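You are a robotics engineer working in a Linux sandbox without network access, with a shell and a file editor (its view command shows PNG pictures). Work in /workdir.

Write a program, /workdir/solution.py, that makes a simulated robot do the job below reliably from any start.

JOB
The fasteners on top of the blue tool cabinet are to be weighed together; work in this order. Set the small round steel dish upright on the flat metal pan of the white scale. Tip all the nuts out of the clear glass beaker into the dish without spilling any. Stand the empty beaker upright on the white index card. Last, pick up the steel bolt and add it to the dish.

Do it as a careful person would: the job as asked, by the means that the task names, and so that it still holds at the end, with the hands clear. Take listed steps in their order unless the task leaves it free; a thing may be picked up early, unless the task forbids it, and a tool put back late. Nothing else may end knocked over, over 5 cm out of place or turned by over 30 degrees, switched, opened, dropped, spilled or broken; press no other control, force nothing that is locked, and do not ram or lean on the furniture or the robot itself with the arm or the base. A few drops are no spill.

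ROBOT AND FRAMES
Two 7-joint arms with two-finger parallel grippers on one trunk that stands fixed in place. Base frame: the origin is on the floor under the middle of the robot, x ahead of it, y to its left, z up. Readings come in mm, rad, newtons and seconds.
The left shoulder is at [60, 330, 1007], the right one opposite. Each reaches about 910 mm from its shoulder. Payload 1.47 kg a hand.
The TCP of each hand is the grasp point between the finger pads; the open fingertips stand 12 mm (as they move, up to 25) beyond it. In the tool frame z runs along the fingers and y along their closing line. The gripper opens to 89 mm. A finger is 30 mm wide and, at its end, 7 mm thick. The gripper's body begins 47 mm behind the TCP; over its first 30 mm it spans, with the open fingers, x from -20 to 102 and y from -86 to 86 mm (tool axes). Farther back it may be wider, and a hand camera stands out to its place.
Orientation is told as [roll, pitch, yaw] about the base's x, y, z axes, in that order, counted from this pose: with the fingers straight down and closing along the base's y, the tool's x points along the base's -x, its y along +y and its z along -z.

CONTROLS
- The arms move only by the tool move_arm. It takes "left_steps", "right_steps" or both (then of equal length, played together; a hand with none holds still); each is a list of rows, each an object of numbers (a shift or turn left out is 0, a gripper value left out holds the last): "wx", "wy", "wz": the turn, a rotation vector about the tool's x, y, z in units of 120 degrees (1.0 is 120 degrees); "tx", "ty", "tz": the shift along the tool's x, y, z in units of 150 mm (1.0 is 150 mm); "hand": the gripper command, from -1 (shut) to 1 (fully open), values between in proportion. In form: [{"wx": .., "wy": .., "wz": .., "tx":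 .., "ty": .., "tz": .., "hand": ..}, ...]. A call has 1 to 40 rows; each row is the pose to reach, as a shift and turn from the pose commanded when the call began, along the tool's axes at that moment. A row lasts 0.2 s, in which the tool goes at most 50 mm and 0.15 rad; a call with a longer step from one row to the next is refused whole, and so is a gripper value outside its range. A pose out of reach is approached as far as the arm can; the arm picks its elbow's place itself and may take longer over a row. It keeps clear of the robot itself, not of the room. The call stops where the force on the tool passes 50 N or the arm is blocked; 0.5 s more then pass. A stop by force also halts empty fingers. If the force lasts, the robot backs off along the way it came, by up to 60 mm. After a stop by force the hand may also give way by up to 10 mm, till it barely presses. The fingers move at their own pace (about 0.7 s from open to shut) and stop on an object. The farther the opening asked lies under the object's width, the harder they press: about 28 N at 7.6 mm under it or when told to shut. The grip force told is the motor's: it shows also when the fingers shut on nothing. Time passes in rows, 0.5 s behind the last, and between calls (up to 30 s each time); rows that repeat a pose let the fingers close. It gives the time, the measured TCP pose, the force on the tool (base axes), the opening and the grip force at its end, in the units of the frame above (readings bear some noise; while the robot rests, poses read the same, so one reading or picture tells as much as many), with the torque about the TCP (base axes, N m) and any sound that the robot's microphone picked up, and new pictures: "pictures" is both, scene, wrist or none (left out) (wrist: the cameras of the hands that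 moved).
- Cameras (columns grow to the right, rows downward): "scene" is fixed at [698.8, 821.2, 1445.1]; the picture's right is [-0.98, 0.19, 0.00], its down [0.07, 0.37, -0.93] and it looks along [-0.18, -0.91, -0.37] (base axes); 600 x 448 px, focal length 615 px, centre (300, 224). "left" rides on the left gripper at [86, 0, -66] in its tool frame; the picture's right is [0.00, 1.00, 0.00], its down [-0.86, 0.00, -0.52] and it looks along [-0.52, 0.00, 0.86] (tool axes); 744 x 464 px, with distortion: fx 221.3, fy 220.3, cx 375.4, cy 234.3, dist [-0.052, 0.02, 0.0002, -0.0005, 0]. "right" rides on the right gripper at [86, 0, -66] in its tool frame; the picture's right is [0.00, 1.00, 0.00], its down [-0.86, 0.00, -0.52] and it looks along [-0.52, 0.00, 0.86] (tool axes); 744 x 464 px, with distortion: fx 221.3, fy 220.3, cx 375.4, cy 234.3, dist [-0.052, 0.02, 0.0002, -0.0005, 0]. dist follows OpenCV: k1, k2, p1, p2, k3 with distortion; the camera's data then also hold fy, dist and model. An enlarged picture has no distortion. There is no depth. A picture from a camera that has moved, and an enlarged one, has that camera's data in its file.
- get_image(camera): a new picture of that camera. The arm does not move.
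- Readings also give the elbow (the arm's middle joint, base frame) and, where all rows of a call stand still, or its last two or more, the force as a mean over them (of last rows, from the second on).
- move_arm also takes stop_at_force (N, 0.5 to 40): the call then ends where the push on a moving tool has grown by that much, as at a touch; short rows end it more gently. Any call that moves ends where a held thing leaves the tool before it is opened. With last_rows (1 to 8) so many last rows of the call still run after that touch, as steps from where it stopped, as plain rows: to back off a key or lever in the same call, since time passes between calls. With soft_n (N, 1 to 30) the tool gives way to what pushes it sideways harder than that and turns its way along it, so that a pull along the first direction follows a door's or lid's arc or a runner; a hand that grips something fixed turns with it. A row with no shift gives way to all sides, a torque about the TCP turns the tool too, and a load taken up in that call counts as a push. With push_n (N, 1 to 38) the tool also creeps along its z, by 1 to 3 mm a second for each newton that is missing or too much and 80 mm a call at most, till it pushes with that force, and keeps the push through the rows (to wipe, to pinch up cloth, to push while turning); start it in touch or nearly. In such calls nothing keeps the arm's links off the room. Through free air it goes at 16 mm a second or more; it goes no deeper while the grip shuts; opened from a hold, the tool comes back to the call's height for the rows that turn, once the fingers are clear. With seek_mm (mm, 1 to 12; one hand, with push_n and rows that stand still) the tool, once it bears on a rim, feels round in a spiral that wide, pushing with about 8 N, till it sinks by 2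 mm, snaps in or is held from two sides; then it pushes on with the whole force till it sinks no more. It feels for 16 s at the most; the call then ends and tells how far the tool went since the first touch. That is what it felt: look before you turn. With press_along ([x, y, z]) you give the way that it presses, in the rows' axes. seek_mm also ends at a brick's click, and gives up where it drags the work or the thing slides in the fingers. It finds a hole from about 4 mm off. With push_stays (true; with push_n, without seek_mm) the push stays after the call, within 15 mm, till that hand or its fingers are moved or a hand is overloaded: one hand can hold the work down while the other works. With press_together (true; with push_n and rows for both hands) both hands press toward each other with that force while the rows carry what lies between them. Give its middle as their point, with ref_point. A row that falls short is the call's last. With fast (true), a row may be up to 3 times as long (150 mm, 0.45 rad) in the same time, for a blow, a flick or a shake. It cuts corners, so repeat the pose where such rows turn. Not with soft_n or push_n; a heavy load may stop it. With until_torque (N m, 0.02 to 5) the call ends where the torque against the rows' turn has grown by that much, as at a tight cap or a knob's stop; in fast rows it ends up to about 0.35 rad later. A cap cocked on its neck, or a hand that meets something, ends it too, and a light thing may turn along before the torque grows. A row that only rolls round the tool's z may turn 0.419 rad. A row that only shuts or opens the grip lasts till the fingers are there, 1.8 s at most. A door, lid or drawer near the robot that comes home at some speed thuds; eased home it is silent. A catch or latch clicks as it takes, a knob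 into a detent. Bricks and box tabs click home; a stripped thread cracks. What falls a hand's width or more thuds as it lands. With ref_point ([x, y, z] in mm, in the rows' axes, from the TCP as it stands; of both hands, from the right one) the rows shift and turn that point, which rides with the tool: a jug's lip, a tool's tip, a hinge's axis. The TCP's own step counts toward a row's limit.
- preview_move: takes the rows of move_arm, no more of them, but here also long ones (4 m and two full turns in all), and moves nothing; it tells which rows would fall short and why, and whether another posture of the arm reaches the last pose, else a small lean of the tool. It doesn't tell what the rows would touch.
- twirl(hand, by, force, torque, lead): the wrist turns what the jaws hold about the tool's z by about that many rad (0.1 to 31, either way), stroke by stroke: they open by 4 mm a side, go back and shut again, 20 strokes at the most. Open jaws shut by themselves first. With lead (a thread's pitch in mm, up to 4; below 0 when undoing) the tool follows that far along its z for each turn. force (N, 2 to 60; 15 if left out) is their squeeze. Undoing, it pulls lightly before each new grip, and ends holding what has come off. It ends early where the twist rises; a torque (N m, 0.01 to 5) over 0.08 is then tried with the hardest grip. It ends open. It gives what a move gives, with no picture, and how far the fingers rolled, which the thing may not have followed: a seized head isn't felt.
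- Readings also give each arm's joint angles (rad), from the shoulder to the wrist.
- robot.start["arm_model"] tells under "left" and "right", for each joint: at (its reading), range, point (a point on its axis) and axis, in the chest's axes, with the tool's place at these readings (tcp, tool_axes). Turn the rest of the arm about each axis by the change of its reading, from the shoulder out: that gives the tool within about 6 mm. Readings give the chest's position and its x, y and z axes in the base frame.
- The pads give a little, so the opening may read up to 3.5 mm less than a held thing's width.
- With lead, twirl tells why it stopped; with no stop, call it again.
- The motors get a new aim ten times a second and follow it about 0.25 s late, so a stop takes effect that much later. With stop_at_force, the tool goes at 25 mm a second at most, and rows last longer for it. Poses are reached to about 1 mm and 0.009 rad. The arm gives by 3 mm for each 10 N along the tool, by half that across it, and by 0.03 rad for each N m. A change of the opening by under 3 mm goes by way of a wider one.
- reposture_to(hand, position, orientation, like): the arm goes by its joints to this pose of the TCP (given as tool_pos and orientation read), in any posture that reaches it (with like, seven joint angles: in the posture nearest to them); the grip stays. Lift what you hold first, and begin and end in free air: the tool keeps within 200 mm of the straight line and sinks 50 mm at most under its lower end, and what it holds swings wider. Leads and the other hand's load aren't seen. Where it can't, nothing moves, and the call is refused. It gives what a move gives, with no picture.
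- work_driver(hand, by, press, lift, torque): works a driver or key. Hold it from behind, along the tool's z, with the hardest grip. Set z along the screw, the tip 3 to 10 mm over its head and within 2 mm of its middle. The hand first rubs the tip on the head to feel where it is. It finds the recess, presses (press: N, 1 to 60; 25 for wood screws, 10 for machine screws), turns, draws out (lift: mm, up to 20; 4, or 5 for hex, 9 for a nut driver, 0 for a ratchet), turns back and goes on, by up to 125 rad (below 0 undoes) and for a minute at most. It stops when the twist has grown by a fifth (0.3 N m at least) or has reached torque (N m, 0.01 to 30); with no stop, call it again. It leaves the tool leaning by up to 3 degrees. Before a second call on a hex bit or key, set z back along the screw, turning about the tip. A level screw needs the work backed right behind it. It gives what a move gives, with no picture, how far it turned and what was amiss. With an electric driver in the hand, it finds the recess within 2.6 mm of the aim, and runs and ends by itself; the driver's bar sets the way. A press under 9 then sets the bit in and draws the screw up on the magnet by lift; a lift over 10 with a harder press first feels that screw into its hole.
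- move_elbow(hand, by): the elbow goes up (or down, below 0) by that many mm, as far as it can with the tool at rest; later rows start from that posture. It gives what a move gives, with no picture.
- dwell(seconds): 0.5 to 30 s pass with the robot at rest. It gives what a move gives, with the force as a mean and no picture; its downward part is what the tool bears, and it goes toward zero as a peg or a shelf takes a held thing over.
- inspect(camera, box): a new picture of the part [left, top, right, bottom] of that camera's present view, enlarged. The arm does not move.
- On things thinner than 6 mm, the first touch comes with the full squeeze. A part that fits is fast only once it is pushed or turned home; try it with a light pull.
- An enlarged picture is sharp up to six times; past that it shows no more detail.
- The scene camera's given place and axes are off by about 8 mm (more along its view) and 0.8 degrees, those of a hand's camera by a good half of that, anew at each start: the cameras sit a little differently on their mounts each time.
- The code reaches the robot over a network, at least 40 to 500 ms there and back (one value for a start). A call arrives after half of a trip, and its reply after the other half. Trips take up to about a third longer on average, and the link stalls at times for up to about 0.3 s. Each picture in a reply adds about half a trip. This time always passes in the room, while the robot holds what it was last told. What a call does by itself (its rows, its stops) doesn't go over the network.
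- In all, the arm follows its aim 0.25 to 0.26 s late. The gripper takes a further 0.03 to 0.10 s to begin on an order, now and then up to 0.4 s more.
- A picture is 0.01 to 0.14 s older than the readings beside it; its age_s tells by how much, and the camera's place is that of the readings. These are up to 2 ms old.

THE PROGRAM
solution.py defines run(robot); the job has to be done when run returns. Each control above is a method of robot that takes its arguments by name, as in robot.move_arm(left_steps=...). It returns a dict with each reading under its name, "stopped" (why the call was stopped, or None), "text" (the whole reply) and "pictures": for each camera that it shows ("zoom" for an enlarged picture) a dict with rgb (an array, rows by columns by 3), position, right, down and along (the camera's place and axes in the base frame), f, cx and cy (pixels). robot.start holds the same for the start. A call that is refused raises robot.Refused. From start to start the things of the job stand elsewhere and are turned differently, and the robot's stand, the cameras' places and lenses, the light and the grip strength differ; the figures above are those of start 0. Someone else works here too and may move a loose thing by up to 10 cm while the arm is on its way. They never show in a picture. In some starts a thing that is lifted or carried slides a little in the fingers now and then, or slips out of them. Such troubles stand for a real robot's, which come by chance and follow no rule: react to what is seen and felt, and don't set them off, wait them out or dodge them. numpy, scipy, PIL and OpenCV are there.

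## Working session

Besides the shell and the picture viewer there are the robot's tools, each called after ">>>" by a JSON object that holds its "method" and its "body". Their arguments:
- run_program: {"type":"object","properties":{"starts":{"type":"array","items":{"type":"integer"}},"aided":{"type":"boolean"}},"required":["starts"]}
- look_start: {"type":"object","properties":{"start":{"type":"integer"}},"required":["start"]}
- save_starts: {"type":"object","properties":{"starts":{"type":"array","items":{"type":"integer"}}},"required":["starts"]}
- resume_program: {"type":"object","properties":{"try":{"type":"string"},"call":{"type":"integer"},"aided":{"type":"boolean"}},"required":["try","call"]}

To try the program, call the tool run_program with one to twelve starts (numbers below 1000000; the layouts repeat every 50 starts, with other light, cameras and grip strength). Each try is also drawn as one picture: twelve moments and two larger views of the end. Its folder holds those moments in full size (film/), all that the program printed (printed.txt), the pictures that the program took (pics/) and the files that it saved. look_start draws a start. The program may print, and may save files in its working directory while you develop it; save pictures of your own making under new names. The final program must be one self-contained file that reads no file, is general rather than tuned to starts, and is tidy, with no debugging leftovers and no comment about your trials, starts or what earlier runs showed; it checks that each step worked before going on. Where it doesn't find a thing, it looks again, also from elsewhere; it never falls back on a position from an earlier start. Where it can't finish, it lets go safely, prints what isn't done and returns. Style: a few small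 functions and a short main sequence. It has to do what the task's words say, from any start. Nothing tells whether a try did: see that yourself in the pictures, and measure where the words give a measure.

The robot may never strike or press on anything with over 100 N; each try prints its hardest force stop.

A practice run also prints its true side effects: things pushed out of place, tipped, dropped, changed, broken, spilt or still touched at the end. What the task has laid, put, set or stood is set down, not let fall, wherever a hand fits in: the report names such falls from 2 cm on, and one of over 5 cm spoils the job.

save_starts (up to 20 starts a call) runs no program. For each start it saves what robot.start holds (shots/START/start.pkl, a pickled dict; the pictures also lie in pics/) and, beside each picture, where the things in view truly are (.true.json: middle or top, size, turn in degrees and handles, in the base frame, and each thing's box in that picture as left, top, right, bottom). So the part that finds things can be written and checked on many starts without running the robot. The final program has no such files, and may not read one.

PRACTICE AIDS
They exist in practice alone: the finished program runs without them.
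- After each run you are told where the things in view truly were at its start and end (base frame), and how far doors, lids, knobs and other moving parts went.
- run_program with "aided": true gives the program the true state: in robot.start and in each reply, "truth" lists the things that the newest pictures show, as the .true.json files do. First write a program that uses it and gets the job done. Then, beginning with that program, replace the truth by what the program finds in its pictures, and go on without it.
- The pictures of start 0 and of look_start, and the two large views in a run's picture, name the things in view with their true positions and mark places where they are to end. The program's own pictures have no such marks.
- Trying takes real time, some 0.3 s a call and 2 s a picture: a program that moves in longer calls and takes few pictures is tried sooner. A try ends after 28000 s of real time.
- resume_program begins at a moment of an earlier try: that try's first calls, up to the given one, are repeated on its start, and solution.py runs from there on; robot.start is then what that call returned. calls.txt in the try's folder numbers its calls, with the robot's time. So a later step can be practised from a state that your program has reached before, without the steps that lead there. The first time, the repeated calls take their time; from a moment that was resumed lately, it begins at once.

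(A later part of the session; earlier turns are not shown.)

```bash
cd /workdir && cat parts/c_paths.py parts/e_arm.py
```

```text
# ---------------------------------------------------------------- grasps and routes
# A grasp gives the tool's pose in the thing's own frame (the "hold"). A route gives the legs
# along which a held thing goes on. The last arguments of both are left to the search.

BACK_OFF = shift(z=-90)
CARRY_HEIGHT, FREE_HEIGHT, POUR_TILTS = 120, 220, (0, 40, 75, 90, 103, 118)


def dish_grasp(facing, around, slant, side):
    """Pinch the flared wall, one finger inside and just over the floor."""
    wall = turn(Z, facing + 180 + around) @ shift(DISH_RADIUS - 1, 0, DISH_HEIGHT) @ turn(Y, DISH_FLARE)
    lean = turn(Z, np.copysign(90, side)) @ turn(Y, slant) @ FINGERS_DOWN
    depth = -carry(lean, finger_points(0))[..., 2].min(-1)
    return wall @ shift(z=depth - (DISH_HEIGHT - DISH_FLOOR - 3)) @ lean, np.maximum(slant - 20, 0) * 0.3


def beaker_grasp(facing, around, slope):
    """Clasp the upper half from the side, the hand sloping down with its camera on top."""
    return turn(Z, facing + around) @ shift(-5, 0, BEAKER_HEIGHT - 33) @ turn(Y, 90 + slope) @ turn(Z, 180), 0


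def bolt_grasp(_, side, slant, lean):
    """Pinch the shank with the lowest part of the fingertips, just over the mat."""
    tips = shift(8 * np.clip(slant / 15, -1, 1), 0, -fingertip(10))
    hold = turn(Z, 180.0 * (side > 0)) @ turn(X, lean) @ turn(Y, slant) @ FINGERS_DOWN @ tips
    lowest = carry(hold, finger_points(20))[..., 2].min(-1)
    return shift(z=1 - lowest) @ hold, (slant / 10) ** 2 + (lean / 4) ** 2


def carried(world, thing):
    return raised(thing, world["cabinet"][2, 3] + CARRY_HEIGHT)


def upright(spot, hold, aim):
    """The tool's pose with the held thing upright on spot and the closing line across the heading aim."""
    return place_of(spot) @ turn(Z, aim + 90 - heading(hold[..., :3, 1])) @ hold


def delivery(world, hold, final, width, ignore, cost):
    """Over the place, down to it, and out along the fingers."""
    over = carried(world, final @ np.linalg.inv(hold)) @ hold
    return [Leg([over, final, final @ BACK_OFF], width, ignore, cost)]


def route_to_pan(chain, world, hold, aim, short):
    spot = place_of(world["pan"]) @ turn(Z, chain.bearing(world["pan"])) @ shift(-short)
    return delivery(world, hold, upright(spot, hold, chain.bearing(spot) + aim), 34, ["dish"], short * 0.3)


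def pour_pose(dish, hold, tilt, aim, twist):
    """The tool's pose with the beaker's lip low over the dish.

    aim is the heading of the fingers; twist is the angle between them and the way the beaker tips.
    """
    rise = BEAKER_HEIGHT * np.cos(np.radians(tilt)) * (1 if tilt < 90 else 0.15)
    beaker = shift(-15, 0, DISH_HEIGHT + 15 + rise) @ turn(Y, tilt) @ shift(-BEAKER_RADIUS, 0, -BEAKER_HEIGHT)
    tool = beaker @ turn(Z, twist - heading(hold[..., :3, 2])) @ hold
    return dish @ turn(Z, aim - heading(tool[..., :3, 2])) @ tool


def route_to_pour(chain, world, hold, side, first_twist, last_twist, aim):
    parts = np.interp(POUR_TILTS, (90, POUR_TILTS[-1]), (0, 1))
    twists = [np.copysign(first_twist + part * (last_twist - first_twist), side) for part in parts]
    poses = [pour_pose(world["dish"], hold, tilt, chain.bearing(world["dish"]) + aim, twist)
             for tilt, twist in zip(POUR_TILTS, twists)]
    return [Leg(poses + poses[-2::-1], 75, ["beaker"])]


def route_to_card(chain, world, hold, aim):
    final = upright(world["card"], hold, chain.bearing(world["card"]) + 180 + aim)
    return delivery(world, hold, final, OPEN, ["beaker"], 0)


def route_into_dish(chain, world, hold, aim, tip):
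    floor = world["dish"] @ shift(z=DISH_FLOOR + 25 * np.sin(np.radians(tip)))
    final = floor @ turn(Z, chain.bearing(floor)) @ turn(Y, -tip) @ upright(np.eye(4), hold, aim)
    over = carried(world, final @ np.linalg.inv(hold)) @ hold
    return [Leg([over], 20, ["bolt"], (tip / 7) ** 2), Leg([final, over], 20, ["bolt", "dish", "pan"])]


def staging(chain, world, hover):
    """A pose in free air, between the shoulder and hover, where the arm can change its posture."""
    out = (hover[..., :3, 3] - chain.shoulder)[..., :2]
    pull = out * np.minimum(520 / np.linalg.norm(out, axis=-1, keepdims=True) - 1, 0)
    return shift(*np.moveaxis(pull, -1, 0)) @ raised(hover, world["cabinet"][2, 3] + FREE_HEIGHT)


def view_pose(target, aim, slope, roll, away):
    """The fingers point at target, so that the hand's camera sees it just beyond them."""
    return place_of(target) @ turn(Z, aim) @ turn(Y, 90 + slope) @ turn(Z, 180 + roll) @ shift(z=-away)


Choice = namedtuple("Choice", "make bounds")
Handling = namedtuple("Handling", "opening held grasp routes")
TO_PAN = Choice(route_to_pan, [(-180, 180), (0, 25)])
TO_POUR = Choice(route_to_pour, [(-1, 1), (25, 80), (25, 80), (-70, 70)])
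TO_CARD = Choice(route_to_card, [(-110, 110)])
INTO_DISH = Choice(route_into_dish, [(-180, 180), (0, 35)])
HANDLING = {
    "dish": Handling(34, (3, 14), Choice(dish_grasp, [(-120, 120), (0, 50), (-1, 1)]), [TO_PAN]),
    "beaker": Handling(OPEN, (62, 80), Choice(beaker_grasp, [(-110, 110), (20, 30)]), [TO_POUR, TO_CARD]),
    "bolt": Handling(30, (6, 22), Choice(bolt_grasp, [(-1, 1), (-35, 45), (-25, 25)]), [INTO_DISH])}


def split(params, choices):
    return np.split(np.asarray(params), np.cumsum([len(choice.bounds) for choice in choices])[:-1])


def plan_pick(chain, joints, world, name):
    """The best way to take the thing such that its routes can follow: (cost, posture, hold, route parameters)."""
    handling, thing = HANDLING[name], world[name]
    choices = [handling.grasp, *handling.routes]

    def path(swivel, *params):
        grasp_params, *route_params = split(params, choices)
        hold, cost = handling.grasp.make(chain.bearing(thing), *grasp_params)
        hover = thing @ hold @ BACK_OFF
        stage = staging(chain, world, hover)
        legs = [Leg([stage, hover], handling.opening, (), cost),
                Leg([thing @ hold, carried(world, thing) @ hold], handling.opening, [name])]
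        for route, values in zip(handling.routes, route_params):
            legs += route.make(chain, world, hold, *values)
        return chain.posture(stage, swivel), legs, hold, route_params

    bounds = [(-50, 50)] + [bound for choice in choices for bound in choice.bounds]
    found = search(lambda *params: judge(chain, *path(*params)[:2], world, joints), bounds)
    if found:
        posture, _, hold, route_params = path(*found[1][:, None])
        return found[0], posture, hold[0], {route.make: values[:, 0] for route, values in zip(handling.routes, route_params)}


def plan_route(chain, joints, world, hold, route, seeds):
    """The poses of the best variant of route from the present posture."""
    def price(*params):
        return judge(chain, np.repeat(joints, len(params[0]), 0), route.make(chain, world, hold, *params), world)

    found = search(price, route.bounds, [seeds[route.make]], 120)
    if not found:
        raise Trouble("no clear way on with the thing in hand")
    seeds[route.make] = found[1]
    return [goal for leg in route.make(chain, world, hold, *found[1]) for goal in leg.goals]


def plan_view(chain, joints, world, target, wish):
    """A reachable posture for a look at target, as near as may be to the wished (aim, slope, roll, away)."""
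    def path(swivel, aim, slope, roll, away):
        pose = view_pose(target, chain.bearing(target) + aim, slope, roll, away)
        off = np.array([aim, 2 * slope, roll, away / 3]).T - np.multiply(wish, (1, 2, 1, 1 / 3))
        return chain.posture(pose, swivel), [Leg([pose], OPEN, (), (off ** 2).sum(1) / 20 + np.abs(swivel) / 10)]

    bounds = [(-40, 40), (-70, 70), (30, 85), (-90, 90), (200, 450)]
    found = search(lambda *params: judge(chain, *path(*params), world, joints), bounds, [(0, *wish)], 120)
    return path(*found[1][:, None])[0] if found else None


# ---------------------------------------------------------------- the arms

PARKED = np.array([[-0.75, -0.85, 0, 2.1, 0, 1.6, 0]])
ROW_TIME, TOUCH = 0.2, 3


class Arm:
    def __init__(self, robot, hand, readings):
        self.robot, self.hand, self.readings = robot, hand, readings
        self.chain = Chain(robot.start, hand)
        self.camera = Picture(robot.start["pictures"][hand])
        self.mount = np.linalg.inv(self.pose) @ self.camera.pose
        self.correction = np.eye(4)
        self.load = self.hold = self.seeds = None

    @property
    def pose(self):
        pose = shift(*self.readings[self.hand + "_tool_pos"])
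        pose[:3, :3] = Rotation.from_euler("xyz", self.readings[self.hand + "_orientation"]).as_matrix()
        return pose @ FINGERS_DOWN

    @property
    def joints(self):
        return np.array([self.readings[self.hand + "_joint angles"]])

    @property
    def width(self):
        return self.readings[self.hand + "_gripper_width"]

    def call(self, control, **arguments):
        reply = control(**arguments)
        self.readings.update(reply)
        if self.load and not HANDLING[self.load].held[0] < self.width < HANDLING[self.load].held[1]:
            lost, self.load = self.load, None
            raise Trouble(f"the {lost} is no longer between the fingers")
        return reply["stopped"]

    def move(self, *goals, speed=150, spin=30, width=None, feel=False):
        """Go through goals at speed mm/s and spin deg/s; with feel, end at a touch and tell whether there was one."""
        poses = [self.pose]
        for goal in goals:
            way, angle = np.linalg.norm(gap(poses[-1], goal), axis=1)
            poses += between(poses[-1], goal, int(max(way / speed, np.degrees(angle) / spin) / ROW_TIME) + 1)
        grip = {} if width is None else {"hand": 2 * width / OPEN - 1}
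        guard = {"stop_at_force": TOUCH} if feel else {}
        for first in range(1, len(poses), 40):
            steps = np.linalg.inv(poses[first - 1]) @ np.array(poses[first:first + 40])
            values = np.hstack([steps[:, :3, 3] / 150, Rotation.from_matrix(steps[:, :3, :3]).as_rotvec(True) / 120])
            rows = [dict(zip(("tx", "ty", "tz", "wx", "wy", "wz"), row), **grip) for row in values.tolist()]
            stopped = self.call(self.robot.move_arm, **{self.hand + "_steps": rows}, **guard)
            if stopped and feel and "as much as was asked" in stopped:
                return True
            if stopped:
                raise Trouble(stopped)
        way, angle = np.linalg.norm(gap(self.pose, poses[-1]), axis=1)
        if way > 9 or angle > 0.06:
            raise Trouble(f"the {self.hand} hand fell short of its goal")
        return False

    def trim(self, goal):
        """Take out the small miss that a longer move leaves."""
        if distance(self.pose, goal) > 1.5:
            self.move(goal, speed=50)

    def grip(self, width):
        self.load = None
        self.call(self.robot.move_arm, **{self.hand + "_steps": [{"hand": 2 * width / OPEN - 1}]})

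    def take_posture(self, joints):
        if np.abs(joints - self.joints).max() < 0.1:
            return
        pose = self.chain.forward(joints)[0][0]
        angles = Rotation.from_matrix((pose @ FINGERS_DOWN)[:3, :3]).as_euler("xyz")
        stopped = self.call(self.robot.reposture_to, hand=self.hand, position=pose[:3, 3].tolist(),
                            orientation=angles.tolist(), like=joints[0].tolist())
        if stopped:
            raise Trouble(stopped)

    def look(self, centre=None, radius=0):
        """An enlarged picture of what lies within radius of the pose centre, or of the whole view."""
        size = np.array(self.camera.rgb.shape[1::-1])
        low, high = np.zeros(2), size
        if centre is not None:
            self.camera.pose = self.pose @ self.mount
            corners = self.camera.project(centre[:3, 3] + grid((-radius, radius), (-radius, radius), (0, 60)))
            if np.isfinite(corners).all():
                low, high = np.clip(corners.min(0), 0, size - 120), np.clip(corners.max(0), 120, size)
        reply = self.robot.inspect(camera=self.hand, box=[int(edge) for edge in (*low, *high)])
        return Picture(reply["pictures"]["zoom"], self.correction, self.pose, self.width)
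```

```bash
cd /workdir && cat parts/f_job.py dev/d_stub.py dev/g_log.py dev/mk_aided.sh dev/mont.py dev/vis0.py dev/tab.py dev/plan_try.py
```

```text
# ---------------------------------------------------------------- the job

SURVEY_VIEWS = [(-30, 60, -45, 330), (0, 45, 0, 330), (30, 60, 45, 330), (0, 75, 0, 300)]


class Cell:
    """The robot's arms and what is known of the things: world maps a name to the pose of its foot."""

    def __init__(self, robot):
        readings = dict(robot.start)
        self.robot, self.world = robot, {}
        self.arms = [Arm(robot, hand, readings) for hand in HANDS]

    def holder(self, name):
        return next((arm for arm in self.arms if arm.load == name), None)

    def rise(self, arm):
        """Bring a hand up into free air."""
        if "cabinet" in self.world and arm.pose[2, 3] < self.world["cabinet"][2, 3] + FREE_HEIGHT - 20:
            above = raised(arm.pose, max(arm.pose[2, 3], self.world["cabinet"][2, 3] + CARRY_HEIGHT + 50))
            arm.move(staging(arm.chain, self.world, above), speed=200) if arm.pose[2, 3] > above[2, 3] - 1 else \
                arm.move(above, staging(arm.chain, self.world, above), speed=200)

    def bring(self, arm, posture):
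        """Park the other arm, then give this one the posture."""
        for each in sorted(self.arms, key=lambda each: each is arm):
            self.rise(each)
            each.take_posture(posture if each is arm else PARKED)

    def views(self, arm, target, wishes):
        """Pictures of target from the wished viewpoints."""
        for wish in wishes:
            self.rise(arm)
            posture = plan_view(arm.chain, arm.joints, self.world, target, wish)
            if posture is not None:
                self.bring(arm, posture)
                yield arm.look()

    def check(self, arm, name, reach=130):
        """Look for a thing round its last known place; tells how far it lies from there."""
        before = self.world[name]
        found = find(name, [arm.look(before, reach + 80)], self.world, before, reach)
        if found is None:
            raise Trouble(f"the {name} is not where it was")
        self.world[name] = found
        return distance(before, found)


def survey(cell):
    world = cell.world
    if "cabinet" not in world:
        world["cabinet"] = find_cabinet([arm.look() for arm in cell.arms])
    pictures = []
    for arm in cell.arms:
        taken = list(cell.views(arm, world["cabinet"] @ shift(-40), SURVEY_VIEWS))
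        pictures += taken
    for name in ("pan", "dish", "beaker", "card", "bolt"):
        found = find(name, pictures, world, world["cabinet"], 400)
        if found is None:
            raise Trouble(f"the {name} was not found")
        world[name] = found


def pick_up(cell, name):
    world, handling = cell.world, HANDLING[name]
    for arm in cell.arms:
        cell.rise(arm)
    plans = [(plan, arm) for arm in cell.arms if (plan := plan_pick(arm.chain, arm.joints, world, name))]
    if not plans:
        raise Trouble(f"no hand has a clear way to the {name}")
    (_, posture, hold, arm_seeds), arm = min(plans, key=lambda pair: pair[0][0])
    cell.bring(arm, posture)
    arm.move(world[name] @ hold @ BACK_OFF, width=handling.opening)
    if cell.check(arm, name) > 15:
        raise Trouble(f"the {name} has been moved")
    arm.move(world[name] @ hold @ BACK_OFF, world[name] @ hold @ shift(z=-55), speed=75)
    if cell.check(arm, name) > 8:
        raise Trouble(f"the {name} has been moved")
    grasp = world[name] @ hold
    if arm.move(grasp @ shift(z=-8), speed=25, feel=True):
        arm.move(grasp @ BACK_OFF, speed=75)
        raise Trouble(f"the fingers met something on their way to the {name}")
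    if name == "bolt":
        arm.move(shift(z=-5) @ grasp, speed=10, feel=True)
        arm.move(shift(z=1) @ arm.pose)
    else:
        arm.move(grasp, speed=15, feel=True)
    cell.check(arm, name)
    arm.grip(0)
    if not handling.held[0] < arm.width < handling.held[1]:
        arm.grip(handling.opening)
        arm.move(grasp @ BACK_OFF, speed=75)
        raise Trouble(f"the fingers missed the {name}")
    arm.load, arm.hold, arm.seeds = name, hold, arm_seeds
    arm.move(shift(z=20) @ grasp, speed=40)
    arm.look()
    arm.move(carried(world, world[name]) @ hold, speed=80)
    return arm


def route(cell, arm, choice):
    return plan_route(arm.chain, arm.joints, cell.world, arm.hold, choice, arm.seeds)


def lower(arm, final):
    """Set the held thing down by touch."""
    if arm.pose[2, 3] > final[2, 3] + 28:
        arm.move(shift(z=25) @ final, speed=60)
    if not arm.move(shift(z=-20) @ final, speed=12, feel=True):
        raise Trouble(f"the {arm.load} met no support")


def set_dish_on_scale(cell):
    arm = cell.holder("dish") or pick_up(cell, "dish")
    over, final, out = route(cell, arm, TO_PAN)
    arm.move(over, speed=100)
    if cell.check(arm, "pan") > 10:
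        raise Trouble("the scale has been moved")
    lower(arm, final)
    cell.world["dish"] = place_of(final @ np.linalg.inv(arm.hold))
    arm.grip(30)
    arm.move(arm.pose @ BACK_OFF, speed=75)
    cell.check(arm, "dish")


def pour_nuts(cell):
    arm = cell.holder("beaker") or pick_up(cell, "beaker")
    poses = route(cell, arm, TO_POUR)
    arm.move(poses[0], speed=100)
    arm.look()
    arm.move(poses[1])
    arm.look()
    arm.move(poses[2])
    if cell.check(arm, "dish") > 8:
        arm.move(poses[1], poses[0])
        raise Trouble("the dish has been moved")
    arm.move(poses[3], spin=15)
    arm.move(poses[4], spin=4)
    arm.move(poses[5], spin=10)
    arm.look()
    arm.move(*poses[6:9])
    arm.look()
    arm.move(*poses[9:])


def stand_beaker_on_card(cell):
    arm = cell.holder("beaker") or pick_up(cell, "beaker")
    over, final, out = route(cell, arm, TO_CARD)
    back = final[:3, 2] * (1, 1, 0) * -130
    arm.move(shift(*back) @ over, speed=100)
    if cell.check(arm, "card") > 3:
        over, final, out = route(cell, arm, TO_CARD)
    arm.move(over, shift(z=25) @ final, speed=75)
    if cell.check(arm, "card") > 8:
        arm.move(over)
        raise Trouble("the card has been moved")
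    lower(arm, final)
    cell.world["beaker"] = place_of(cell.world["card"])
    arm.grip(OPEN)
    arm.move(arm.pose @ BACK_OFF, speed=75)
    cell.check(arm, "beaker")


def add_bolt(cell):
    arm = cell.holder("bolt") or pick_up(cell, "bolt")
    over, final, _ = route(cell, arm, INTO_DISH)
    arm.move(over, speed=100)
    if cell.check(arm, "dish") > 8:
        raise Trouble("the dish has been moved")
    lower(arm, final)
    arm.grip(24)
    arm.move(shift(z=60) @ arm.pose, speed=75)
    cell.check(arm, "dish")
    cell.rise(arm)
    arm.look()


def attempt(cell, step):
    for _ in range(5):
        try:
            step(cell)
            return True
        except (Trouble, cell.robot.Refused) as trouble:
            print("Trying again:", trouble)
            recover(cell)
    return False


def run(robot):
    cell = Cell(robot)
    for step in (survey, set_dish_on_scale, pour_nuts, stand_beaker_on_card, add_bolt):
        if not attempt(cell, step):
            print("Not done:", step.__name__)
            break

class Picture:
    def __init__(self, data, correction=np.eye(4), tool=None, width=OPEN):
        self.rgb, self.focal, self.centre = data["rgb"], data["f"], np.array([data["cx"], data["cy"]])
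        pose = shift(*data["position"])
        pose[:3, :3] = Rotation.from_matrix(np.transpose([data["right"], data["down"], data["along"]])).as_matrix()
        self.pose, self.tool, self.width = pose @ correction, tool, width

    def project(self, points):
        local = (points - self.pose[:3, 3]) @ self.pose[:3, :3]
        depth = np.where(local[..., 2:] > 5, local[..., 2:], np.nan)
        return self.centre + self.focal * local[..., :2] / depth

NAMES={'steel parts dish':'dish','lab beaker':'beaker','card':'card','bolt':'bolt','bench scale pan':'pan'}
def find(name, pictures, world, near, reach):
    LOG[-1].setdefault('finds',[]).append(dict(name=name,n=len(pictures),world=dict(world),near=near,reach=reach))
    t=TRUTH.get(name)
    if t is None: return None
    c=t.get('centre') or t['top']
    z={'card':960,'pan':1030}.get(name) or t['foot_top_z'][0]
    return shift(c[0],c[1],z)@turn(Z,{'dish':0,'beaker':0,'pan':t['yaw']+90}.get(name,t['yaw']))
CABS=[(612,20,0),(662,70,0),(612,-30,0),(662,-30,0)]
def find_cabinet(pictures):
    p=TRUTH['pan']
    if abs(p['yaw']+90)>5: return shift(500,-415,960)@turn(Z,-45)
    im=pictures[0]; best=None
    for x in (612,662):
      for y in (-30,20,70):
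        pts=np.array([(x+sx*221,y+v,972) for sx in(-1,) for v in range(-320,320,10)]+[(x+u,y+sy*326,972) for sy in(-1,1) for u in range(-220,220,10)],float)
        sc=0
        for im in pictures:
            uv=im.project(pts).round().astype(int); ok=(uv>=0).all(1)&(uv[:,0]<im.rgb.shape[1])&(uv[:,1]<im.rgb.shape[0]); c=im.rgb[uv[ok,1],uv[ok,0]].astype(float)
            sc+=((c[:,2]-c[:,0])>20).sum()
        if best is None or sc>best[0]: best=(sc,x,y)
    print('cabinet',best)
    return shift(best[1],best[2],960)
def recover(cell):
    for arm in cell.arms:
        if not arm.load and arm.pose[2,3]<1150:
            arm.look()
            arm.move(shift(z=15)@arm.pose,width=OPEN if arm.width>40 else 34,speed=50)
            cell.rise(arm); arm.look()
    for n in ('pan','dish','beaker','card','bolt'):
        if not cell.holder(n): cell.world[n]=find(n,[],cell.world,None,0)

# ======== development only ========
import pickle
np.set_printoptions(precision=1,suppress=True,linewidth=220)
LOG=[]; TRUTH={}
NAMES={'steel parts dish':'dish','lab beaker':'beaker','card':'card','bolt':'bolt','bench scale pan':'pan'}
def _truth(r):
    nuts=[]
    for t in r.get('truth') or []:
        n=NAMES.get(t['name'])
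        if t['name']=='nut': nuts.append([int(v) for v in t['centre']])
        if n:
            c=t.get('centre') or t['top']; o=TRUTH.get(n)
            if o and (np.linalg.norm(np.subtract(c,o.get('centre') or o['top']))>2.5 or abs(t.get('tilt',0)-o.get('tilt',0))>2): print('      ~',n,[int(v) for v in c],'yaw',t['yaw'],'tilt',t.get('tilt'))
            TRUTH[n]=t
    if nuts and nuts!=TRUTH.get('nuts'):
        TRUTH['nuts']=nuts
        if r.get('pictures'): print('      ~ nuts',nuts)
class _Spy:
    def __init__(s,robot): s._r=robot; s.start=robot.start; s.Refused=robot.Refused; s.n=0; s.last=dict(robot.start); _truth(robot.start)
    def __getattr__(s,k):
        f=getattr(s._r,k)
        def g(**kw):
            import sys
            fr=sys._getframe(1); names=[]
            while fr and fr.f_code.co_name!='run': names.append(fr.f_code.co_name); fr=fr.f_back
            tag='/'.join(n for n in names[::-1] if n not in('call','attempt','<listcomp>','<genexpr>'))
            s.n+=1
            r=f(**kw); s.last.update(r)
            h=kw.get('hand') or kw.get('camera') or ('left' if 'left_steps' in kw else 'right')
            if k in('inspect','get_image'):
                p=list(r['pictures'].values())[0]
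                pose=shift(*s.last[h+'_tool_pos']) if h!='scene' else np.eye(4)
                if h!='scene': pose[:3,:3]=Rotation.from_euler('xyz',s.last[h+'_orientation']).as_matrix(); pose=pose@FINGERS_DOWN
                _truth(r)
                LOG.append(dict(call=s.n,tag=tag,cam=h,pic=p,tool=pose,w=s.last.get(h+'_gripper_width'),truth=dict(TRUTH),clock=s.last['clock']))
                print(f"#{s.n} pic{len(LOG)-1} {tag} {h} f={p['f']:.0f}")
            else:
                extra=[l for l in r['text'].split('\n') if not l.startswith(('left_','right_','chest','clock','left joints','right joints','stopped in row'))]
                st=r['stopped'] and ('TOUCH' if 'as much as was asked' in r['stopped'] else 'STOPPED '+r['stopped'])
                print(f"#{s.n} {r.get('clock')} {tag} {h[0]} {r.get(h+'_tool_pos')} F {r.get(h+'_contact_force')} w {r.get(h+'_gripper_width')} q {np.round(r.get(h+'_joint angles',[]),1).tolist()} {st or ''} {extra or ''}")
                _truth(r)
            return r
        return g
_run=run
def run(robot):
    try: _run(_Spy(robot))
    finally:
        for e in LOG: e['pic']=dict(e['pic'],rgb=cv2.imencode('.png',e['pic']['rgb'])[1])
        pickle.dump(LOG,open('log.pkl','wb'))
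cd /workdir; cat parts/a_geometry.py parts/b_plan.py parts/c_paths.py dev/d_stub.py parts/e_arm.py parts/f_job.py dev/g_log.py > solution.py
import sys
from PIL import Image, ImageDraw
def mont(files,out,cols=2,scale=1.0):
    ims=[Image.open(f).convert('RGB') for f in files]
    ims=[i.resize((int(i.width*scale),int(i.height*scale)),Image.LANCZOS) for i in ims]
    w=max(i.width for i in ims);h=max(i.height for i in ims)
    W=Image.new('RGB',(w*cols,h*((len(ims)+cols-1)//cols)))
    for k,i in enumerate(ims):
        ImageDraw.Draw(i).text((3,3),files[k].split('/')[-1],fill=(255,255,0))
        W.paste(i,(w*(k%cols),h*(k//cols)))
    W.save(out)
if __name__=='__main__':
    mont(sys.argv[3:],'/tmp/m.png',int(sys.argv[1]),float(sys.argv[2]))
import json,numpy as np,cv2,pickle
np.set_printoptions(precision=1,suppress=True,linewidth=150)
def project(pic,P):
    d=np.asarray(P,float)-pic['position']
    z=d@pic['along']; z=np.where(z>1,z,np.nan)
    x=d@pic['right']/z; y=d@pic['down']/z
    k1,k2,p1,p2,k3=pic.get('dist',np.zeros(5))
    r2=x*x+y*y; k=1+r2*(k1+r2*(k2+r2*k3))
    x,y=x*k+2*p1*x*y+p2*(r2+2*x*x), y*k+p1*(r2+2*y*y)+2*p2*x*y
    return np.stack([pic['f']*x+pic['cx'],pic.get('fy',pic['f'])*y+pic['cy']],-1)
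def ortho(pic,z,x0,x1,y0,y1,s=1.0):
    xs=np.arange(x0,x1,s); ys=np.arange(y0,y1,s)
    P=np.stack([*np.meshgrid(xs,ys,indexing='ij'),np.full((len(xs),len(ys)),z)],-1)
    uv=np.nan_to_num(project(pic,P),nan=-10).astype(np.float32)
    return cv2.remap(pic['rgb'],uv[...,0],uv[...,1],cv2.INTER_LINEAR)
if __name__=='__main__':
    L=pickle.load(open('runs/003_start1/log.pkl','rb'))
    ims=[]
    for i in (4,9):
        print(L[i]['cam'],L[i]['pic']['f'])
        ims.append(ortho(L[i]['pic'],972,350,1000,-400,500))
    d=pickle.load(open('shots/1/start.pkl','rb'))['pictures']
    ims.append(ortho(d['left'],972,350,1000,-400,500)); ims.append(ortho(d['scene'],972,350,1000,-400,500))
    cv2.imwrite('/tmp/m.png',np.vstack([np.hstack(ims[:2]),np.hstack(ims[2:])])[...,::-1])
import pickle,json,numpy as np,sys,glob,os
def truth(s):
    T={}
    for c in ['scene','left','right']:
        for t in json.load(open(f'/workdir/shots/{s}/pics/000_{c}.true.json'))['things']: T[t['name']]=t
    return T
if __name__=='__main__':
  for s in sorted(int(x) for x in os.listdir('/workdir/shots')):
    d=pickle.load(open(f'/workdir/shots/{s}/start.pkl','rb'))
    T=truth(s)
    f=lambda k: (str([int(v) for v in T[k].get('centre',T[k].get('top'))])+'@%d'%T[k]['yaw']) if k in T else None
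    print(s,'L',np.round(d['left_tool_pos']).astype(int),'R',np.round(d['right_tool_pos']).astype(int),'pan',f('bench scale pan'),'dish',f('steel parts dish'),'bk',f('lab beaker'),'card',f('card'),'bolt',f('bolt'))
    for k in T:
        if k not in ('bench scale pan','steel parts dish','lab beaker','card','bolt','index card','nut dish','bench scale'): print('     ',T[k])
import sys,time,pickle
sys.path.insert(0,'/workdir/dev')
exec(open('/workdir/parts/a_geometry.py').read()); exec(open('/workdir/parts/b_plan.py').read())
np.set_printoptions(precision=2,suppress=True,linewidth=170)
from tab import truth
CAB={0:(0,0),1:(50,50),3:(0,-50),4:(50,50),11:(50,-50),13:(0,-50),16:(50,50),17:(50,-50),24:(0,-50),26:(50,50)}
def true_world(s):
    T=truth(s); w={}
    f=lambda n,z: shift(*(T[n].get('centre') or T[n]['top'])[:2],z)@turn(Z,T[n]['yaw'])
    w['dish']=place_of(f('steel parts dish',960)); w['beaker']=place_of(f('lab beaker',960)); w['card']=f('card',960); w['bolt']=f('bolt',960)
    w['pan']=f('bench scale pan',1030)@turn(Z,90)
    dx,dy=CAB.get(s,(0,0))
    w['cabinet']=shift(612+dx,20+dy,960) if s!=7 else shift(500,-415,960)@turn(Z,-45)
    return w
```

>>> {"method": "run_program", "body": {"starts": [0,2,7], "aided": true}}

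```text
start 0: the program ran to its end; ended at 172 s after 97 calls; force stops 0; side effects: none; picture: runs/005_start0/film.png
truly, at the start (base frame, mm): steel parts dish middle [716.0, -197.0, 981.0], turned -59.0 degrees; bench scale pan top [647.0, 190.0, 1030.0], turned -90.0 degrees; lab beaker middle [567.0, -112.0, 1007.0], turned 90.0 degrees; card top [526.0, -225.0, 962.0], turned -1.0 degrees; bolt middle [488.0, -80.0, 969.0], turned -113.0 degrees; nut dish top [716.0, -197.0, 974.0], turned -59.0 degrees; index card middle [526.0, -225.0, 961.0], turned -177.0 degrees
truly, at the end (base frame, mm): steel parts dish middle [653.0, 188.0, 1051.0], turned -30.0 degrees; bench scale pan top [647.0, 190.0, 1030.0], turned -90.0 degrees; lab beaker middle [520.0, -228.0, 1010.0], turned 70.0 degrees; nut middle [676.0, 138.0, 1052.0], turned -5.0 degrees; nut middle [638.0, 165.0, 1048.0], turned -27.0 degrees; nut middle [661.0, 135.0, 1052.0], turned 136.0 degrees; nut middle [664.0, 151.0, 1053.0], turned -70.0 degrees; card top [526.0, -225.0, 962.0], turned -1.0 degrees; bolt middle [653.0, 189.0, 1053.0], turned -56.0 degrees; nut dish top [653.0, 188.0, 1044.0], turned -30.0 degrees; bench scale middle [680.0, 190.0, 995.0], turned 90.0 degrees; scale power key middle [795.0, 255.0, 1015.0], slid to -0.0 (shut 0.0, open 2.0); scale tare key middle [795.0, 290.0, 1015.0], slid to -0.0 (shut 0.0, open 2.0); insulating tape middle [298.0, -540.0, 869.0], turned -90.0 degrees; top tool cabinet drawer middle [569.0, 20.0, 872.0], slid to 0.0 (shut 0.0, open 375.0); tester power switch middle [526.0, -555.0, 910.0], turned to -30.0 degrees (shut -30.0, open 30.0)
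truly, parts that move: tester power switch turns from -30 (shut) to 30 (open) degrees: -30 at the start, -30 to -30 on the way, -30 at the end; tester mode dial turns from -66 (shut) to 66 (open) degrees: -66 at the start, -66 to -66 on the way, -66 at the end; scale power key slides from 0 (shut) to 2 (open) mm: -0 at the start, -0 to -0 on the way, -0 at the end; scale tare key slides from 0 (shut) to 2 (open) mm: -0 at the start, -0 to -0 on the way, -0 at the end; top tool cabinet drawer slides from 0 (shut) to 375 (open) mm: 0 at the start, 0 to 0 on the way, 0 at the end; first aid cabinet door turns from 0 (shut) to 105 (open) degrees: 0 at the start, 0 to 0 on the way, 0 at the end; second tool cabinet drawer slides from 0 (shut) to 375 (open) mm: 0 at the start, 0 to 0 on the way, 0 at the end; third tool cabinet drawer slides from 0 (shut) to 375 (open) mm: 0 at the start, 0 to 0 on the way, 0 at the end
up/bring/take_posture l [441.7, -23.5, 1179.7] F [0.6, -0.3, 0.0] w 88.5 q [0.5, 0.2, 0.2, 1.2, 0.1, 1.7, -1.2]  
#77 146.9 add_bolt/pick_up/move l [493.1, -69.4, 1077.3] F [-1.0, 0.6, 0.5] w 30.3 q [0.5, 0.4, 0.2, 1.3, 0.0, 1.5, -1.2]  
#78 pic28 add_bolt/pick_up/check/look left f=217
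#79 148.4 add_bolt/pick_up/move l [488.6, -71.5, 1040.5] F [0.0, 0.6, 0.2] w 30.3 q [0.5, 0.3, 0.2, 1.4, 0.0, 1.3, -1.2]  
#80 pic29 add_bolt/pick_up/check/look left f=212
#81 151.2 add_bolt/pick_up/move l [487.9, -80.7, 997.3] F [0.0, -0.7, -0.9] w 30.3 q [0.5, 0.4, 0.2, 1.5, 0.0, 1.2, -1.2]  
#82 153.5 add_bolt/pick_up/move l [487.0, -80.1, 987.1] F [0.4, 1.3, 1.0] w 30.3 q [0.5, 0.4, 0.2, 1.5, 0.0, 1.2, -1.2] TOUCH 
#83 154.3 add_bolt/pick_up/move l [487.1, -80.1, 987.9] F [-0.3, 1.1, 0.4] w 30.3 q [0.5, 0.4, 0.2, 1.5, 0.0, 1.2, -1.2]  
#84 pic30 add_bolt/pick_up/check/look left f=212
#85 155.6 add_bolt/pick_up/grip l [487.1, -80.1, 988.1] F [-0.3, 0.4, 1.0] w 9.7 q [0.5, 0.4, 0.2, 1.5, 0.0, 1.2, -1.2]  
#86 156.8 add_bolt/pick_up/move l [486.7, -80.5, 1006.9] F [-0.3, 0.4, -0.3] w 9.7 q [0.5, 0.4, 0.3, 1.5, 0.0, 1.2, -1.2]  
      ~ bolt [487, -80, 987] yaw -114.0 tilt 1
#87 pic31 add_bolt/pick_up/look left f=212
#88 159.1 add_bolt/pick_up/move l [486.8, -81.0, 1107.1] F [0.4, -0.8, -0.1] w 9.7 q [0.5, 0.4, 0.3, 1.1, 0.0, 1.6, -1.2]  
      ~ bolt [487, -80, 1088] yaw -114.0 tilt 1
#89 163.3 add_bolt/move l [655.3, 186.1, 1109.5] F [0.8, 0.7, -1.2] w 9.7 q [0.2, 0.4, -0.0, 1.1, 0.1, 1.5, -0.8]  
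      ~ bolt [655, 187, 1090] yaw -57.0 tilt 5
      ~ nuts [[676, 138, 1052], [643, 168, 1048], [661, 135, 1052], [664, 151, 1053]]
#90 pic32 add_bolt/check/look left f=212
#91 164.5 add_bolt/lower/move l [652.4, 187.0, 1097.3] F [0.0, 0.3, -0.1] w 9.7 q [0.2, 0.4, -0.0, 1.2, 0.1, 1.5, -0.8]  
      ~ bolt [652, 187, 1078] yaw -56.0 tilt 5
#92 167.4 add_bolt/lower/move l [652.5, 187.6, 1075.4] F [-0.1, 0.2, 0.2] w 9.7 q [0.2, 0.4, -0.0, 1.2, 0.1, 1.4, -0.8] TOUCH 
      ~ bolt [652, 188, 1056] yaw -56.0 tilt 4
#93 168.4 add_bolt/grip l [652.6, 187.5, 1076.5] F [0.1, 0.9, 2.1] w 23.5 q [0.2, 0.4, -0.0, 1.2, 0.1, 1.4, -0.8]  
      ~ bolt [653, 189, 1053] yaw -56.0 tilt 0
#94 170.1 add_bolt/move l [652.0, 188.0, 1136.2] F [-0.2, -0.4, 0.4] w 23.5 q [0.2, 0.5, 0.0, 0.9, 0.1, 1.6, -0.7]  
#95 pic33 add_bolt/check/look left f=212
#96 172.2 add_bolt/rise/move l [566.6, 207.5, 1178.7] F [0.4, 0.0, -0.7] w 23.5 q [0.2, 0.1, 0.0, 1.3, 0.1, 1.6, -0.8]  
#97 pic34 add_bolt/look left f=212

start 2: the program ran to its end; ended at 168 s after 96 calls; force stops 0; side effects: none; picture: runs/005_start2/film.png
truly, at the start (base frame, mm): steel parts dish middle [665.0, -70.0, 981.0], turned 90.0 degrees; bench scale pan top [565.0, 190.0, 1030.0], turned -90.0 degrees; lab beaker middle [485.0, -112.0, 1007.0], turned 90.0 degrees; card top [704.0, -219.0, 962.0], turned -167.0 degrees; bolt middle [500.0, -18.0, 969.0], turned -130.0 degrees; nut dish top [665.0, -70.0, 974.0], turned 90.0 degrees; bench scale middle [597.0, 190.0, 995.0], turned 90.0 degrees
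truly, at the end (base frame, mm): steel parts dish middle [572.0, 189.0, 1051.0], turned 110.0 degrees; bench scale pan top [565.0, 190.0, 1030.0], turned -90.0 degrees; lab beaker middle [704.0, -221.0, 1010.0], turned 76.0 degrees; nut middle [552.0, 146.0, 1048.0], turned 126.0 degrees; nut middle [538.0, 195.0, 1052.0], turned 147.0 degrees; nut middle [581.0, 196.0, 1048.0], turned -122.0 degrees; nut middle [564.0, 186.0, 1048.0], turned -164.0 degrees; card top [704.0, -219.0, 962.0], turned -167.0 degrees; bolt middle [572.0, 191.0, 1059.0], turned -106.0 degrees; nut dish top [572.0, 189.0, 1044.0], turned 110.0 degrees; bench scale middle [597.0, 190.0, 995.0], turned 90.0 degrees; scale power key middle [713.0, 255.0, 1015.0], slid to -0.0 (shut 0.0, open 2.0); scale tare key middle [713.0, 290.0, 1015.0], slid to -0.0 (shut 0.0, open 2.0); insulating tape middle [298.0, -540.0, 869.0], turned -90.0 degrees; top tool cabinet drawer middle [569.0, 20.0, 872.0], slid to 0.0 (shut 0.0, open 375.0); tester power switch middle [526.0, -555.0, 910.0], turned to -30.0 degrees (shut -30.0, open 30.0)
truly, parts that move: tester power switch turns from -30 (shut) to 30 (open) degrees: -30 at the start, -30 to -30 on the way, -30 at the end; tester mode dial turns from -66 (shut) to 66 (open) degrees: -66 at the start, -66 to -66 on the way, -66 at the end; scale power key slides from 0 (shut) to 2 (open) mm: -0 at the start, -0 to -0 on the way, -0 at the end; scale tare key slides from 0 (shut) to 2 (open) mm: -0 at the start, -0 to -0 on the way, -0 at the end; top tool cabinet drawer slides from 0 (shut) to 375 (open) mm: 0 at the start, 0 to 0 on the way, 0 at the end; first aid cabinet door turns from 0 (shut) to 105 (open) degrees: 0 at the start, 0 to 0 on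 the way, 0 at the end; second tool cabinet drawer slides from 0 (shut) to 375 (open) mm: 0 at the start, 0 to 0 on the way, 0 at the end; third tool cabinet drawer slides from 0 (shut) to 375 (open) mm: 0 at the start, 0 to 0 on the way, 0 at the end
 -0.0, 2.1, -0.0, 1.6, 0.0]  
#75 141.5 add_bolt/pick_up/bring/take_posture l [467.3, 7.1, 1179.9] F [-0.3, -0.1, 0.7] w 88.7 q [0.7, 0.2, -0.1, 1.1, -0.0, 1.8, -1.6]  
#76 143.7 add_bolt/pick_up/move l [498.1, -15.2, 1078.7] F [0.3, -0.6, -0.4] w 29.8 q [0.7, 0.3, -0.0, 1.4, 0.0, 1.5, -1.6]  
#77 pic28 add_bolt/pick_up/check/look left f=212
#78 145.4 add_bolt/pick_up/move l [498.8, -19.9, 1039.3] F [0.0, 1.4, -0.2] w 29.8 q [0.7, 0.3, -0.0, 1.5, -0.0, 1.4, -1.6]  
#79 pic29 add_bolt/pick_up/check/look left f=212
#80 148.3 add_bolt/pick_up/move l [498.7, -18.4, 993.4] F [0.6, -1.1, -0.6] w 29.8 q [0.7, 0.3, -0.0, 1.6, -0.0, 1.2, -1.6]  
#81 150.5 add_bolt/pick_up/move l [499.5, -17.4, 985.5] F [0.2, -0.3, 0.9] w 29.8 q [0.7, 0.3, -0.0, 1.6, -0.0, 1.2, -1.6] TOUCH 
#82 151.3 add_bolt/pick_up/move l [499.2, -17.1, 986.7] F [-0.5, -0.1, -0.2] w 29.8 q [0.7, 0.3, -0.0, 1.6, -0.0, 1.2, -1.6]  
#83 pic30 add_bolt/pick_up/check/look left f=212
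#84 152.9 add_bolt/pick_up/grip l [499.1, -17.4, 986.8] F [-0.1, -0.7, 0.9] w 9.7 q [0.7, 0.3, -0.0, 1.6, -0.0, 1.2, -1.6]  
#85 154.1 add_bolt/pick_up/move l [501.0, -17.4, 1005.1] F [0.5, 0.2, -0.6] w 9.7 q [0.7, 0.3, -0.0, 1.6, -0.0, 1.3, -1.6]  
      ~ bolt [500, -18, 987] yaw -131.0 tilt 1
#86 pic31 add_bolt/pick_up/look left f=212
#87 156.5 add_bolt/pick_up/move l [499.7, -18.0, 1106.0] F [-0.1, -0.4, -0.7] w 9.7 q [0.7, 0.3, -0.0, 1.2, -0.0, 1.6, -1.6]  
      ~ bolt [499, -18, 1088] yaw -131.0 tilt 1
#88 159.5 add_bolt/move l [572.1, 187.4, 1106.4] F [1.2, -1.0, -0.3] w 9.7 q [0.4, 0.2, -0.2, 1.4, 0.0, 1.5, -1.6]  
      ~ bolt [572, 187, 1089] yaw -107.0 tilt 1
#89 pic32 add_bolt/check/look left f=212
#90 160.8 add_bolt/lower/move l [570.2, 190.3, 1094.7] F [-0.1, 0.6, -0.2] w 9.7 q [0.4, 0.2, -0.2, 1.5, 0.0, 1.5, -1.6]  
      ~ bolt [570, 190, 1077] yaw -106.0 tilt 1
#91 163.3 add_bolt/lower/move l [571.9, 190.6, 1077.6] F [0.6, -0.3, -0.2] w 9.7 q [0.4, 0.2, -0.2, 1.5, 0.0, 1.4, -1.6] TOUCH 
      ~ bolt [572, 190, 1060] yaw -106.0 tilt 1
#92 164.3 add_bolt/grip l [572.0, 190.6, 1077.6] F [-0.5, 0.6, 0.3] w 24.5 q [0.4, 0.2, -0.2, 1.5, 0.0, 1.4, -1.6]  
      ~ bolt [572, 191, 1059] yaw -106.0 tilt 13
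#93 166.0 add_bolt/move l [571.5, 190.7, 1137.2] F [0.2, -0.3, 0.6] w 24.5 q [0.4, 0.2, -0.2, 1.3, 0.0, 1.6, -1.6]  
#94 pic33 add_bolt/check/look left f=212
#95 167.4 add_bolt/rise/move l [562.4, 193.1, 1180.5] F [-0.2, 0.1, 0.4] w 24.5 q [0.4, 0.2, -0.2, 1.1, 0.0, 1.8, -1.6]  
#96 pic34 add_bolt/look left f=212

start 7: the program ran to its end; ended at 180 s after 104 calls; force stops 0; side effects: none; picture: runs/005_start7/film.png
truly, at the start (base frame, mm): steel parts dish middle [428.0, -603.0, 981.0], turned 32.0 degrees; bench scale pan top [625.0, -305.0, 1031.0], turned -135.0 degrees; lab beaker middle [362.0, -455.0, 1007.0], turned 45.0 degrees; card top [245.0, -550.0, 962.0], turned -118.0 degrees; bolt middle [412.0, -357.0, 969.0], turned 130.0 degrees; nut dish top [428.0, -603.0, 974.0], turned 32.0 degrees; index card middle [245.0, -550.0, 961.0], turned 66.0 degrees
truly, at the end (base frame, mm): steel parts dish middle [624.0, -295.0, 1052.0], turned 78.0 degrees; bench scale pan top [625.0, -305.0, 1031.0], turned -135.0 degrees; lab beaker middle [244.0, -551.0, 1010.0], turned 2.0 degrees; nut middle [630.0, -298.0, 1049.0], turned 155.0 degrees; nut middle [593.0, -279.0, 1049.0], turned -24.0 degrees; nut middle [608.0, -249.0, 1049.0], turned -44.0 degrees; nut middle [637.0, -244.0, 1049.0], turned 33.0 degrees; card top [245.0, -550.0, 962.0], turned -118.0 degrees; bolt middle [624.0, -297.0, 1060.0], turned 133.0 degrees; nut dish top [624.0, -295.0, 1045.0], turned 78.0 degrees; bench scale middle [649.0, -328.0, 996.0], turned 45.0 degrees; scale power key middle [776.0, -364.0, 1016.0], slid to -0.0 (shut 0.0, open 2.0); scale tare key middle [801.0, -339.0, 1016.0], slid to -0.0 (shut 0.0, open 2.0); top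 tool cabinet drawer middle [452.0, -424.0, 872.0], slid to 0.0 (shut 0.0, open 375.0); second tool cabinet drawer middle [452.0, -424.0, 779.0], slid to 0.0 (shut 0.0, open 375.0)
truly, parts that move: top tool cabinet drawer slides from 0 (shut) to 375 (open) mm: 0 at the start, 0 to 0 on the way, 0 at the end; scale power key slides from 0 (shut) to 2 (open) mm: -0 at the start, -0 to -0 on the way, -0 at the end; scale tare key slides from 0 (shut) to 2 (open) mm: -0 at the start, -0 to -0 on the way, -0 at the end; first aid cabinet door turns from 0 (shut) to 105 (open) degrees: 0 at the start, 0 to 0 on the way, 0 at the end; second tool cabinet drawer slides from 0 (shut) to 375 (open) mm: 0 at the start, 0 to 0 on the way, 0 at the end; tester power switch turns from -30 (shut) to 30 (open) degrees: -30 at the start, -30 to -30 on the way, -30 at the end; third tool cabinet drawer slides from 0 (shut) to 375 (open) mm: 0 at the start, 0 to 0 on the way, 0 at the end; fourth tool cabinet drawer slides from 0 (shut) to 375 (open) mm: 0 at the start, 0 to 0 on the way, 0 at the end
]  
#84 157.0 add_bolt/pick_up/move r [392.9, -357.9, 1078.2] F [-0.2, -0.1, -0.4] w 29.6 q [0.1, -0.7, -0.1, 2.4, -0.1, 1.3, -2.3]  
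      ~ nuts [[630, -298, 1049]]
#85 pic32 add_bolt/pick_up/check/look right f=212
#86 158.6 add_bolt/pick_up/move r [399.4, -357.7, 1043.6] F [-0.5, 0.5, -0.2] w 29.6 q [0.1, -0.6, -0.1, 2.4, -0.1, 1.2, -2.2]  
#87 pic33 add_bolt/pick_up/check/look right f=212
#88 161.3 add_bolt/pick_up/move r [408.5, -360.0, 997.7] F [0.5, -0.2, 0.3] w 29.6 q [0.1, -0.6, -0.1, 2.5, -0.1, 1.0, -2.3]  
#89 163.4 add_bolt/pick_up/move r [409.5, -359.4, 989.2] F [-0.7, -0.3, 0.5] w 29.6 q [0.1, -0.6, -0.1, 2.6, -0.1, 1.0, -2.3] TOUCH 
#90 164.2 add_bolt/pick_up/move r [409.3, -359.3, 990.1] F [-0.6, 0.8, 0.2] w 29.6 q [0.1, -0.6, -0.1, 2.6, -0.1, 1.0, -2.3]  
#91 pic34 add_bolt/pick_up/check/look right f=212
#92 165.4 add_bolt/pick_up/grip r [409.4, -359.4, 990.2] F [1.5, -0.8, -0.5] w 9.3 q [0.1, -0.6, -0.1, 2.6, -0.1, 1.0, -2.3]  
#93 166.6 add_bolt/pick_up/move r [409.6, -360.2, 1009.8] F [-0.5, -0.1, -0.1] w 9.3 q [0.1, -0.6, -0.1, 2.5, -0.1, 1.0, -2.3]  
      ~ bolt [412, -358, 988] yaw 128.0 tilt 1
#94 pic35 add_bolt/pick_up/look right f=212
#95 168.8 add_bolt/pick_up/move r [410.5, -360.1, 1109.5] F [0.5, 0.1, -0.3] w 9.3 q [0.1, -0.6, -0.1, 2.2, -0.1, 1.3, -2.3]  
      ~ bolt [413, -358, 1088] yaw 128.0 tilt 0
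#96 172.2 add_bolt/move r [621.6, -296.7, 1110.0] F [0.6, -1.1, -1.1] w 9.3 q [0.2, 0.1, -0.1, 1.5, -0.0, 1.3, -2.2]  
      ~ bolt [624, -294, 1089] yaw 131.0 tilt 1
      ~ nuts [[630, -298, 1049], [593, -279, 1049], [608, -249, 1049], [637, -244, 1049]]
#97 pic36 add_bolt/check/look right f=212
#98 173.2 add_bolt/lower/move r [621.8, -298.4, 1099.8] F [0.2, 0.0, -0.5] w 9.3 q [0.2, 0.1, -0.1, 1.6, -0.0, 1.3, -2.3]  
      ~ bolt [624, -296, 1078] yaw 132.0 tilt 0
#99 175.7 add_bolt/lower/move r [622.2, -298.3, 1081.6] F [-0.1, -0.3, -0.4] w 9.3 q [0.1, 0.1, -0.1, 1.6, -0.0, 1.2, -2.3] TOUCH 
      ~ bolt [625, -296, 1060] yaw 132.0 tilt 0
#100 176.7 add_bolt/grip r [622.3, -298.3, 1081.6] F [-0.4, -0.4, -0.3] w 24.5 q [0.1, 0.1, -0.1, 1.6, -0.0, 1.2, -2.3]  
      ~ bolt [624, -297, 1060] yaw 133.0 tilt 13
#101 178.3 add_bolt/move r [622.1, -298.4, 1140.7] F [0.1, 0.4, 0.0] w 24.5 q [0.1, 0.2, -0.1, 1.4, -0.0, 1.4, -2.3]  
#102 pic37 add_bolt/check/look right f=212
#103 179.6 add_bolt/rise/move r [578.4, -301.2, 1180.7] F [-0.1, 0.7, 0.1] w 24.5 q [0.1, 0.0, -0.1, 1.4, -0.0, 1.5, -2.3]  
#104 pic38 add_bolt/look right f=212
```

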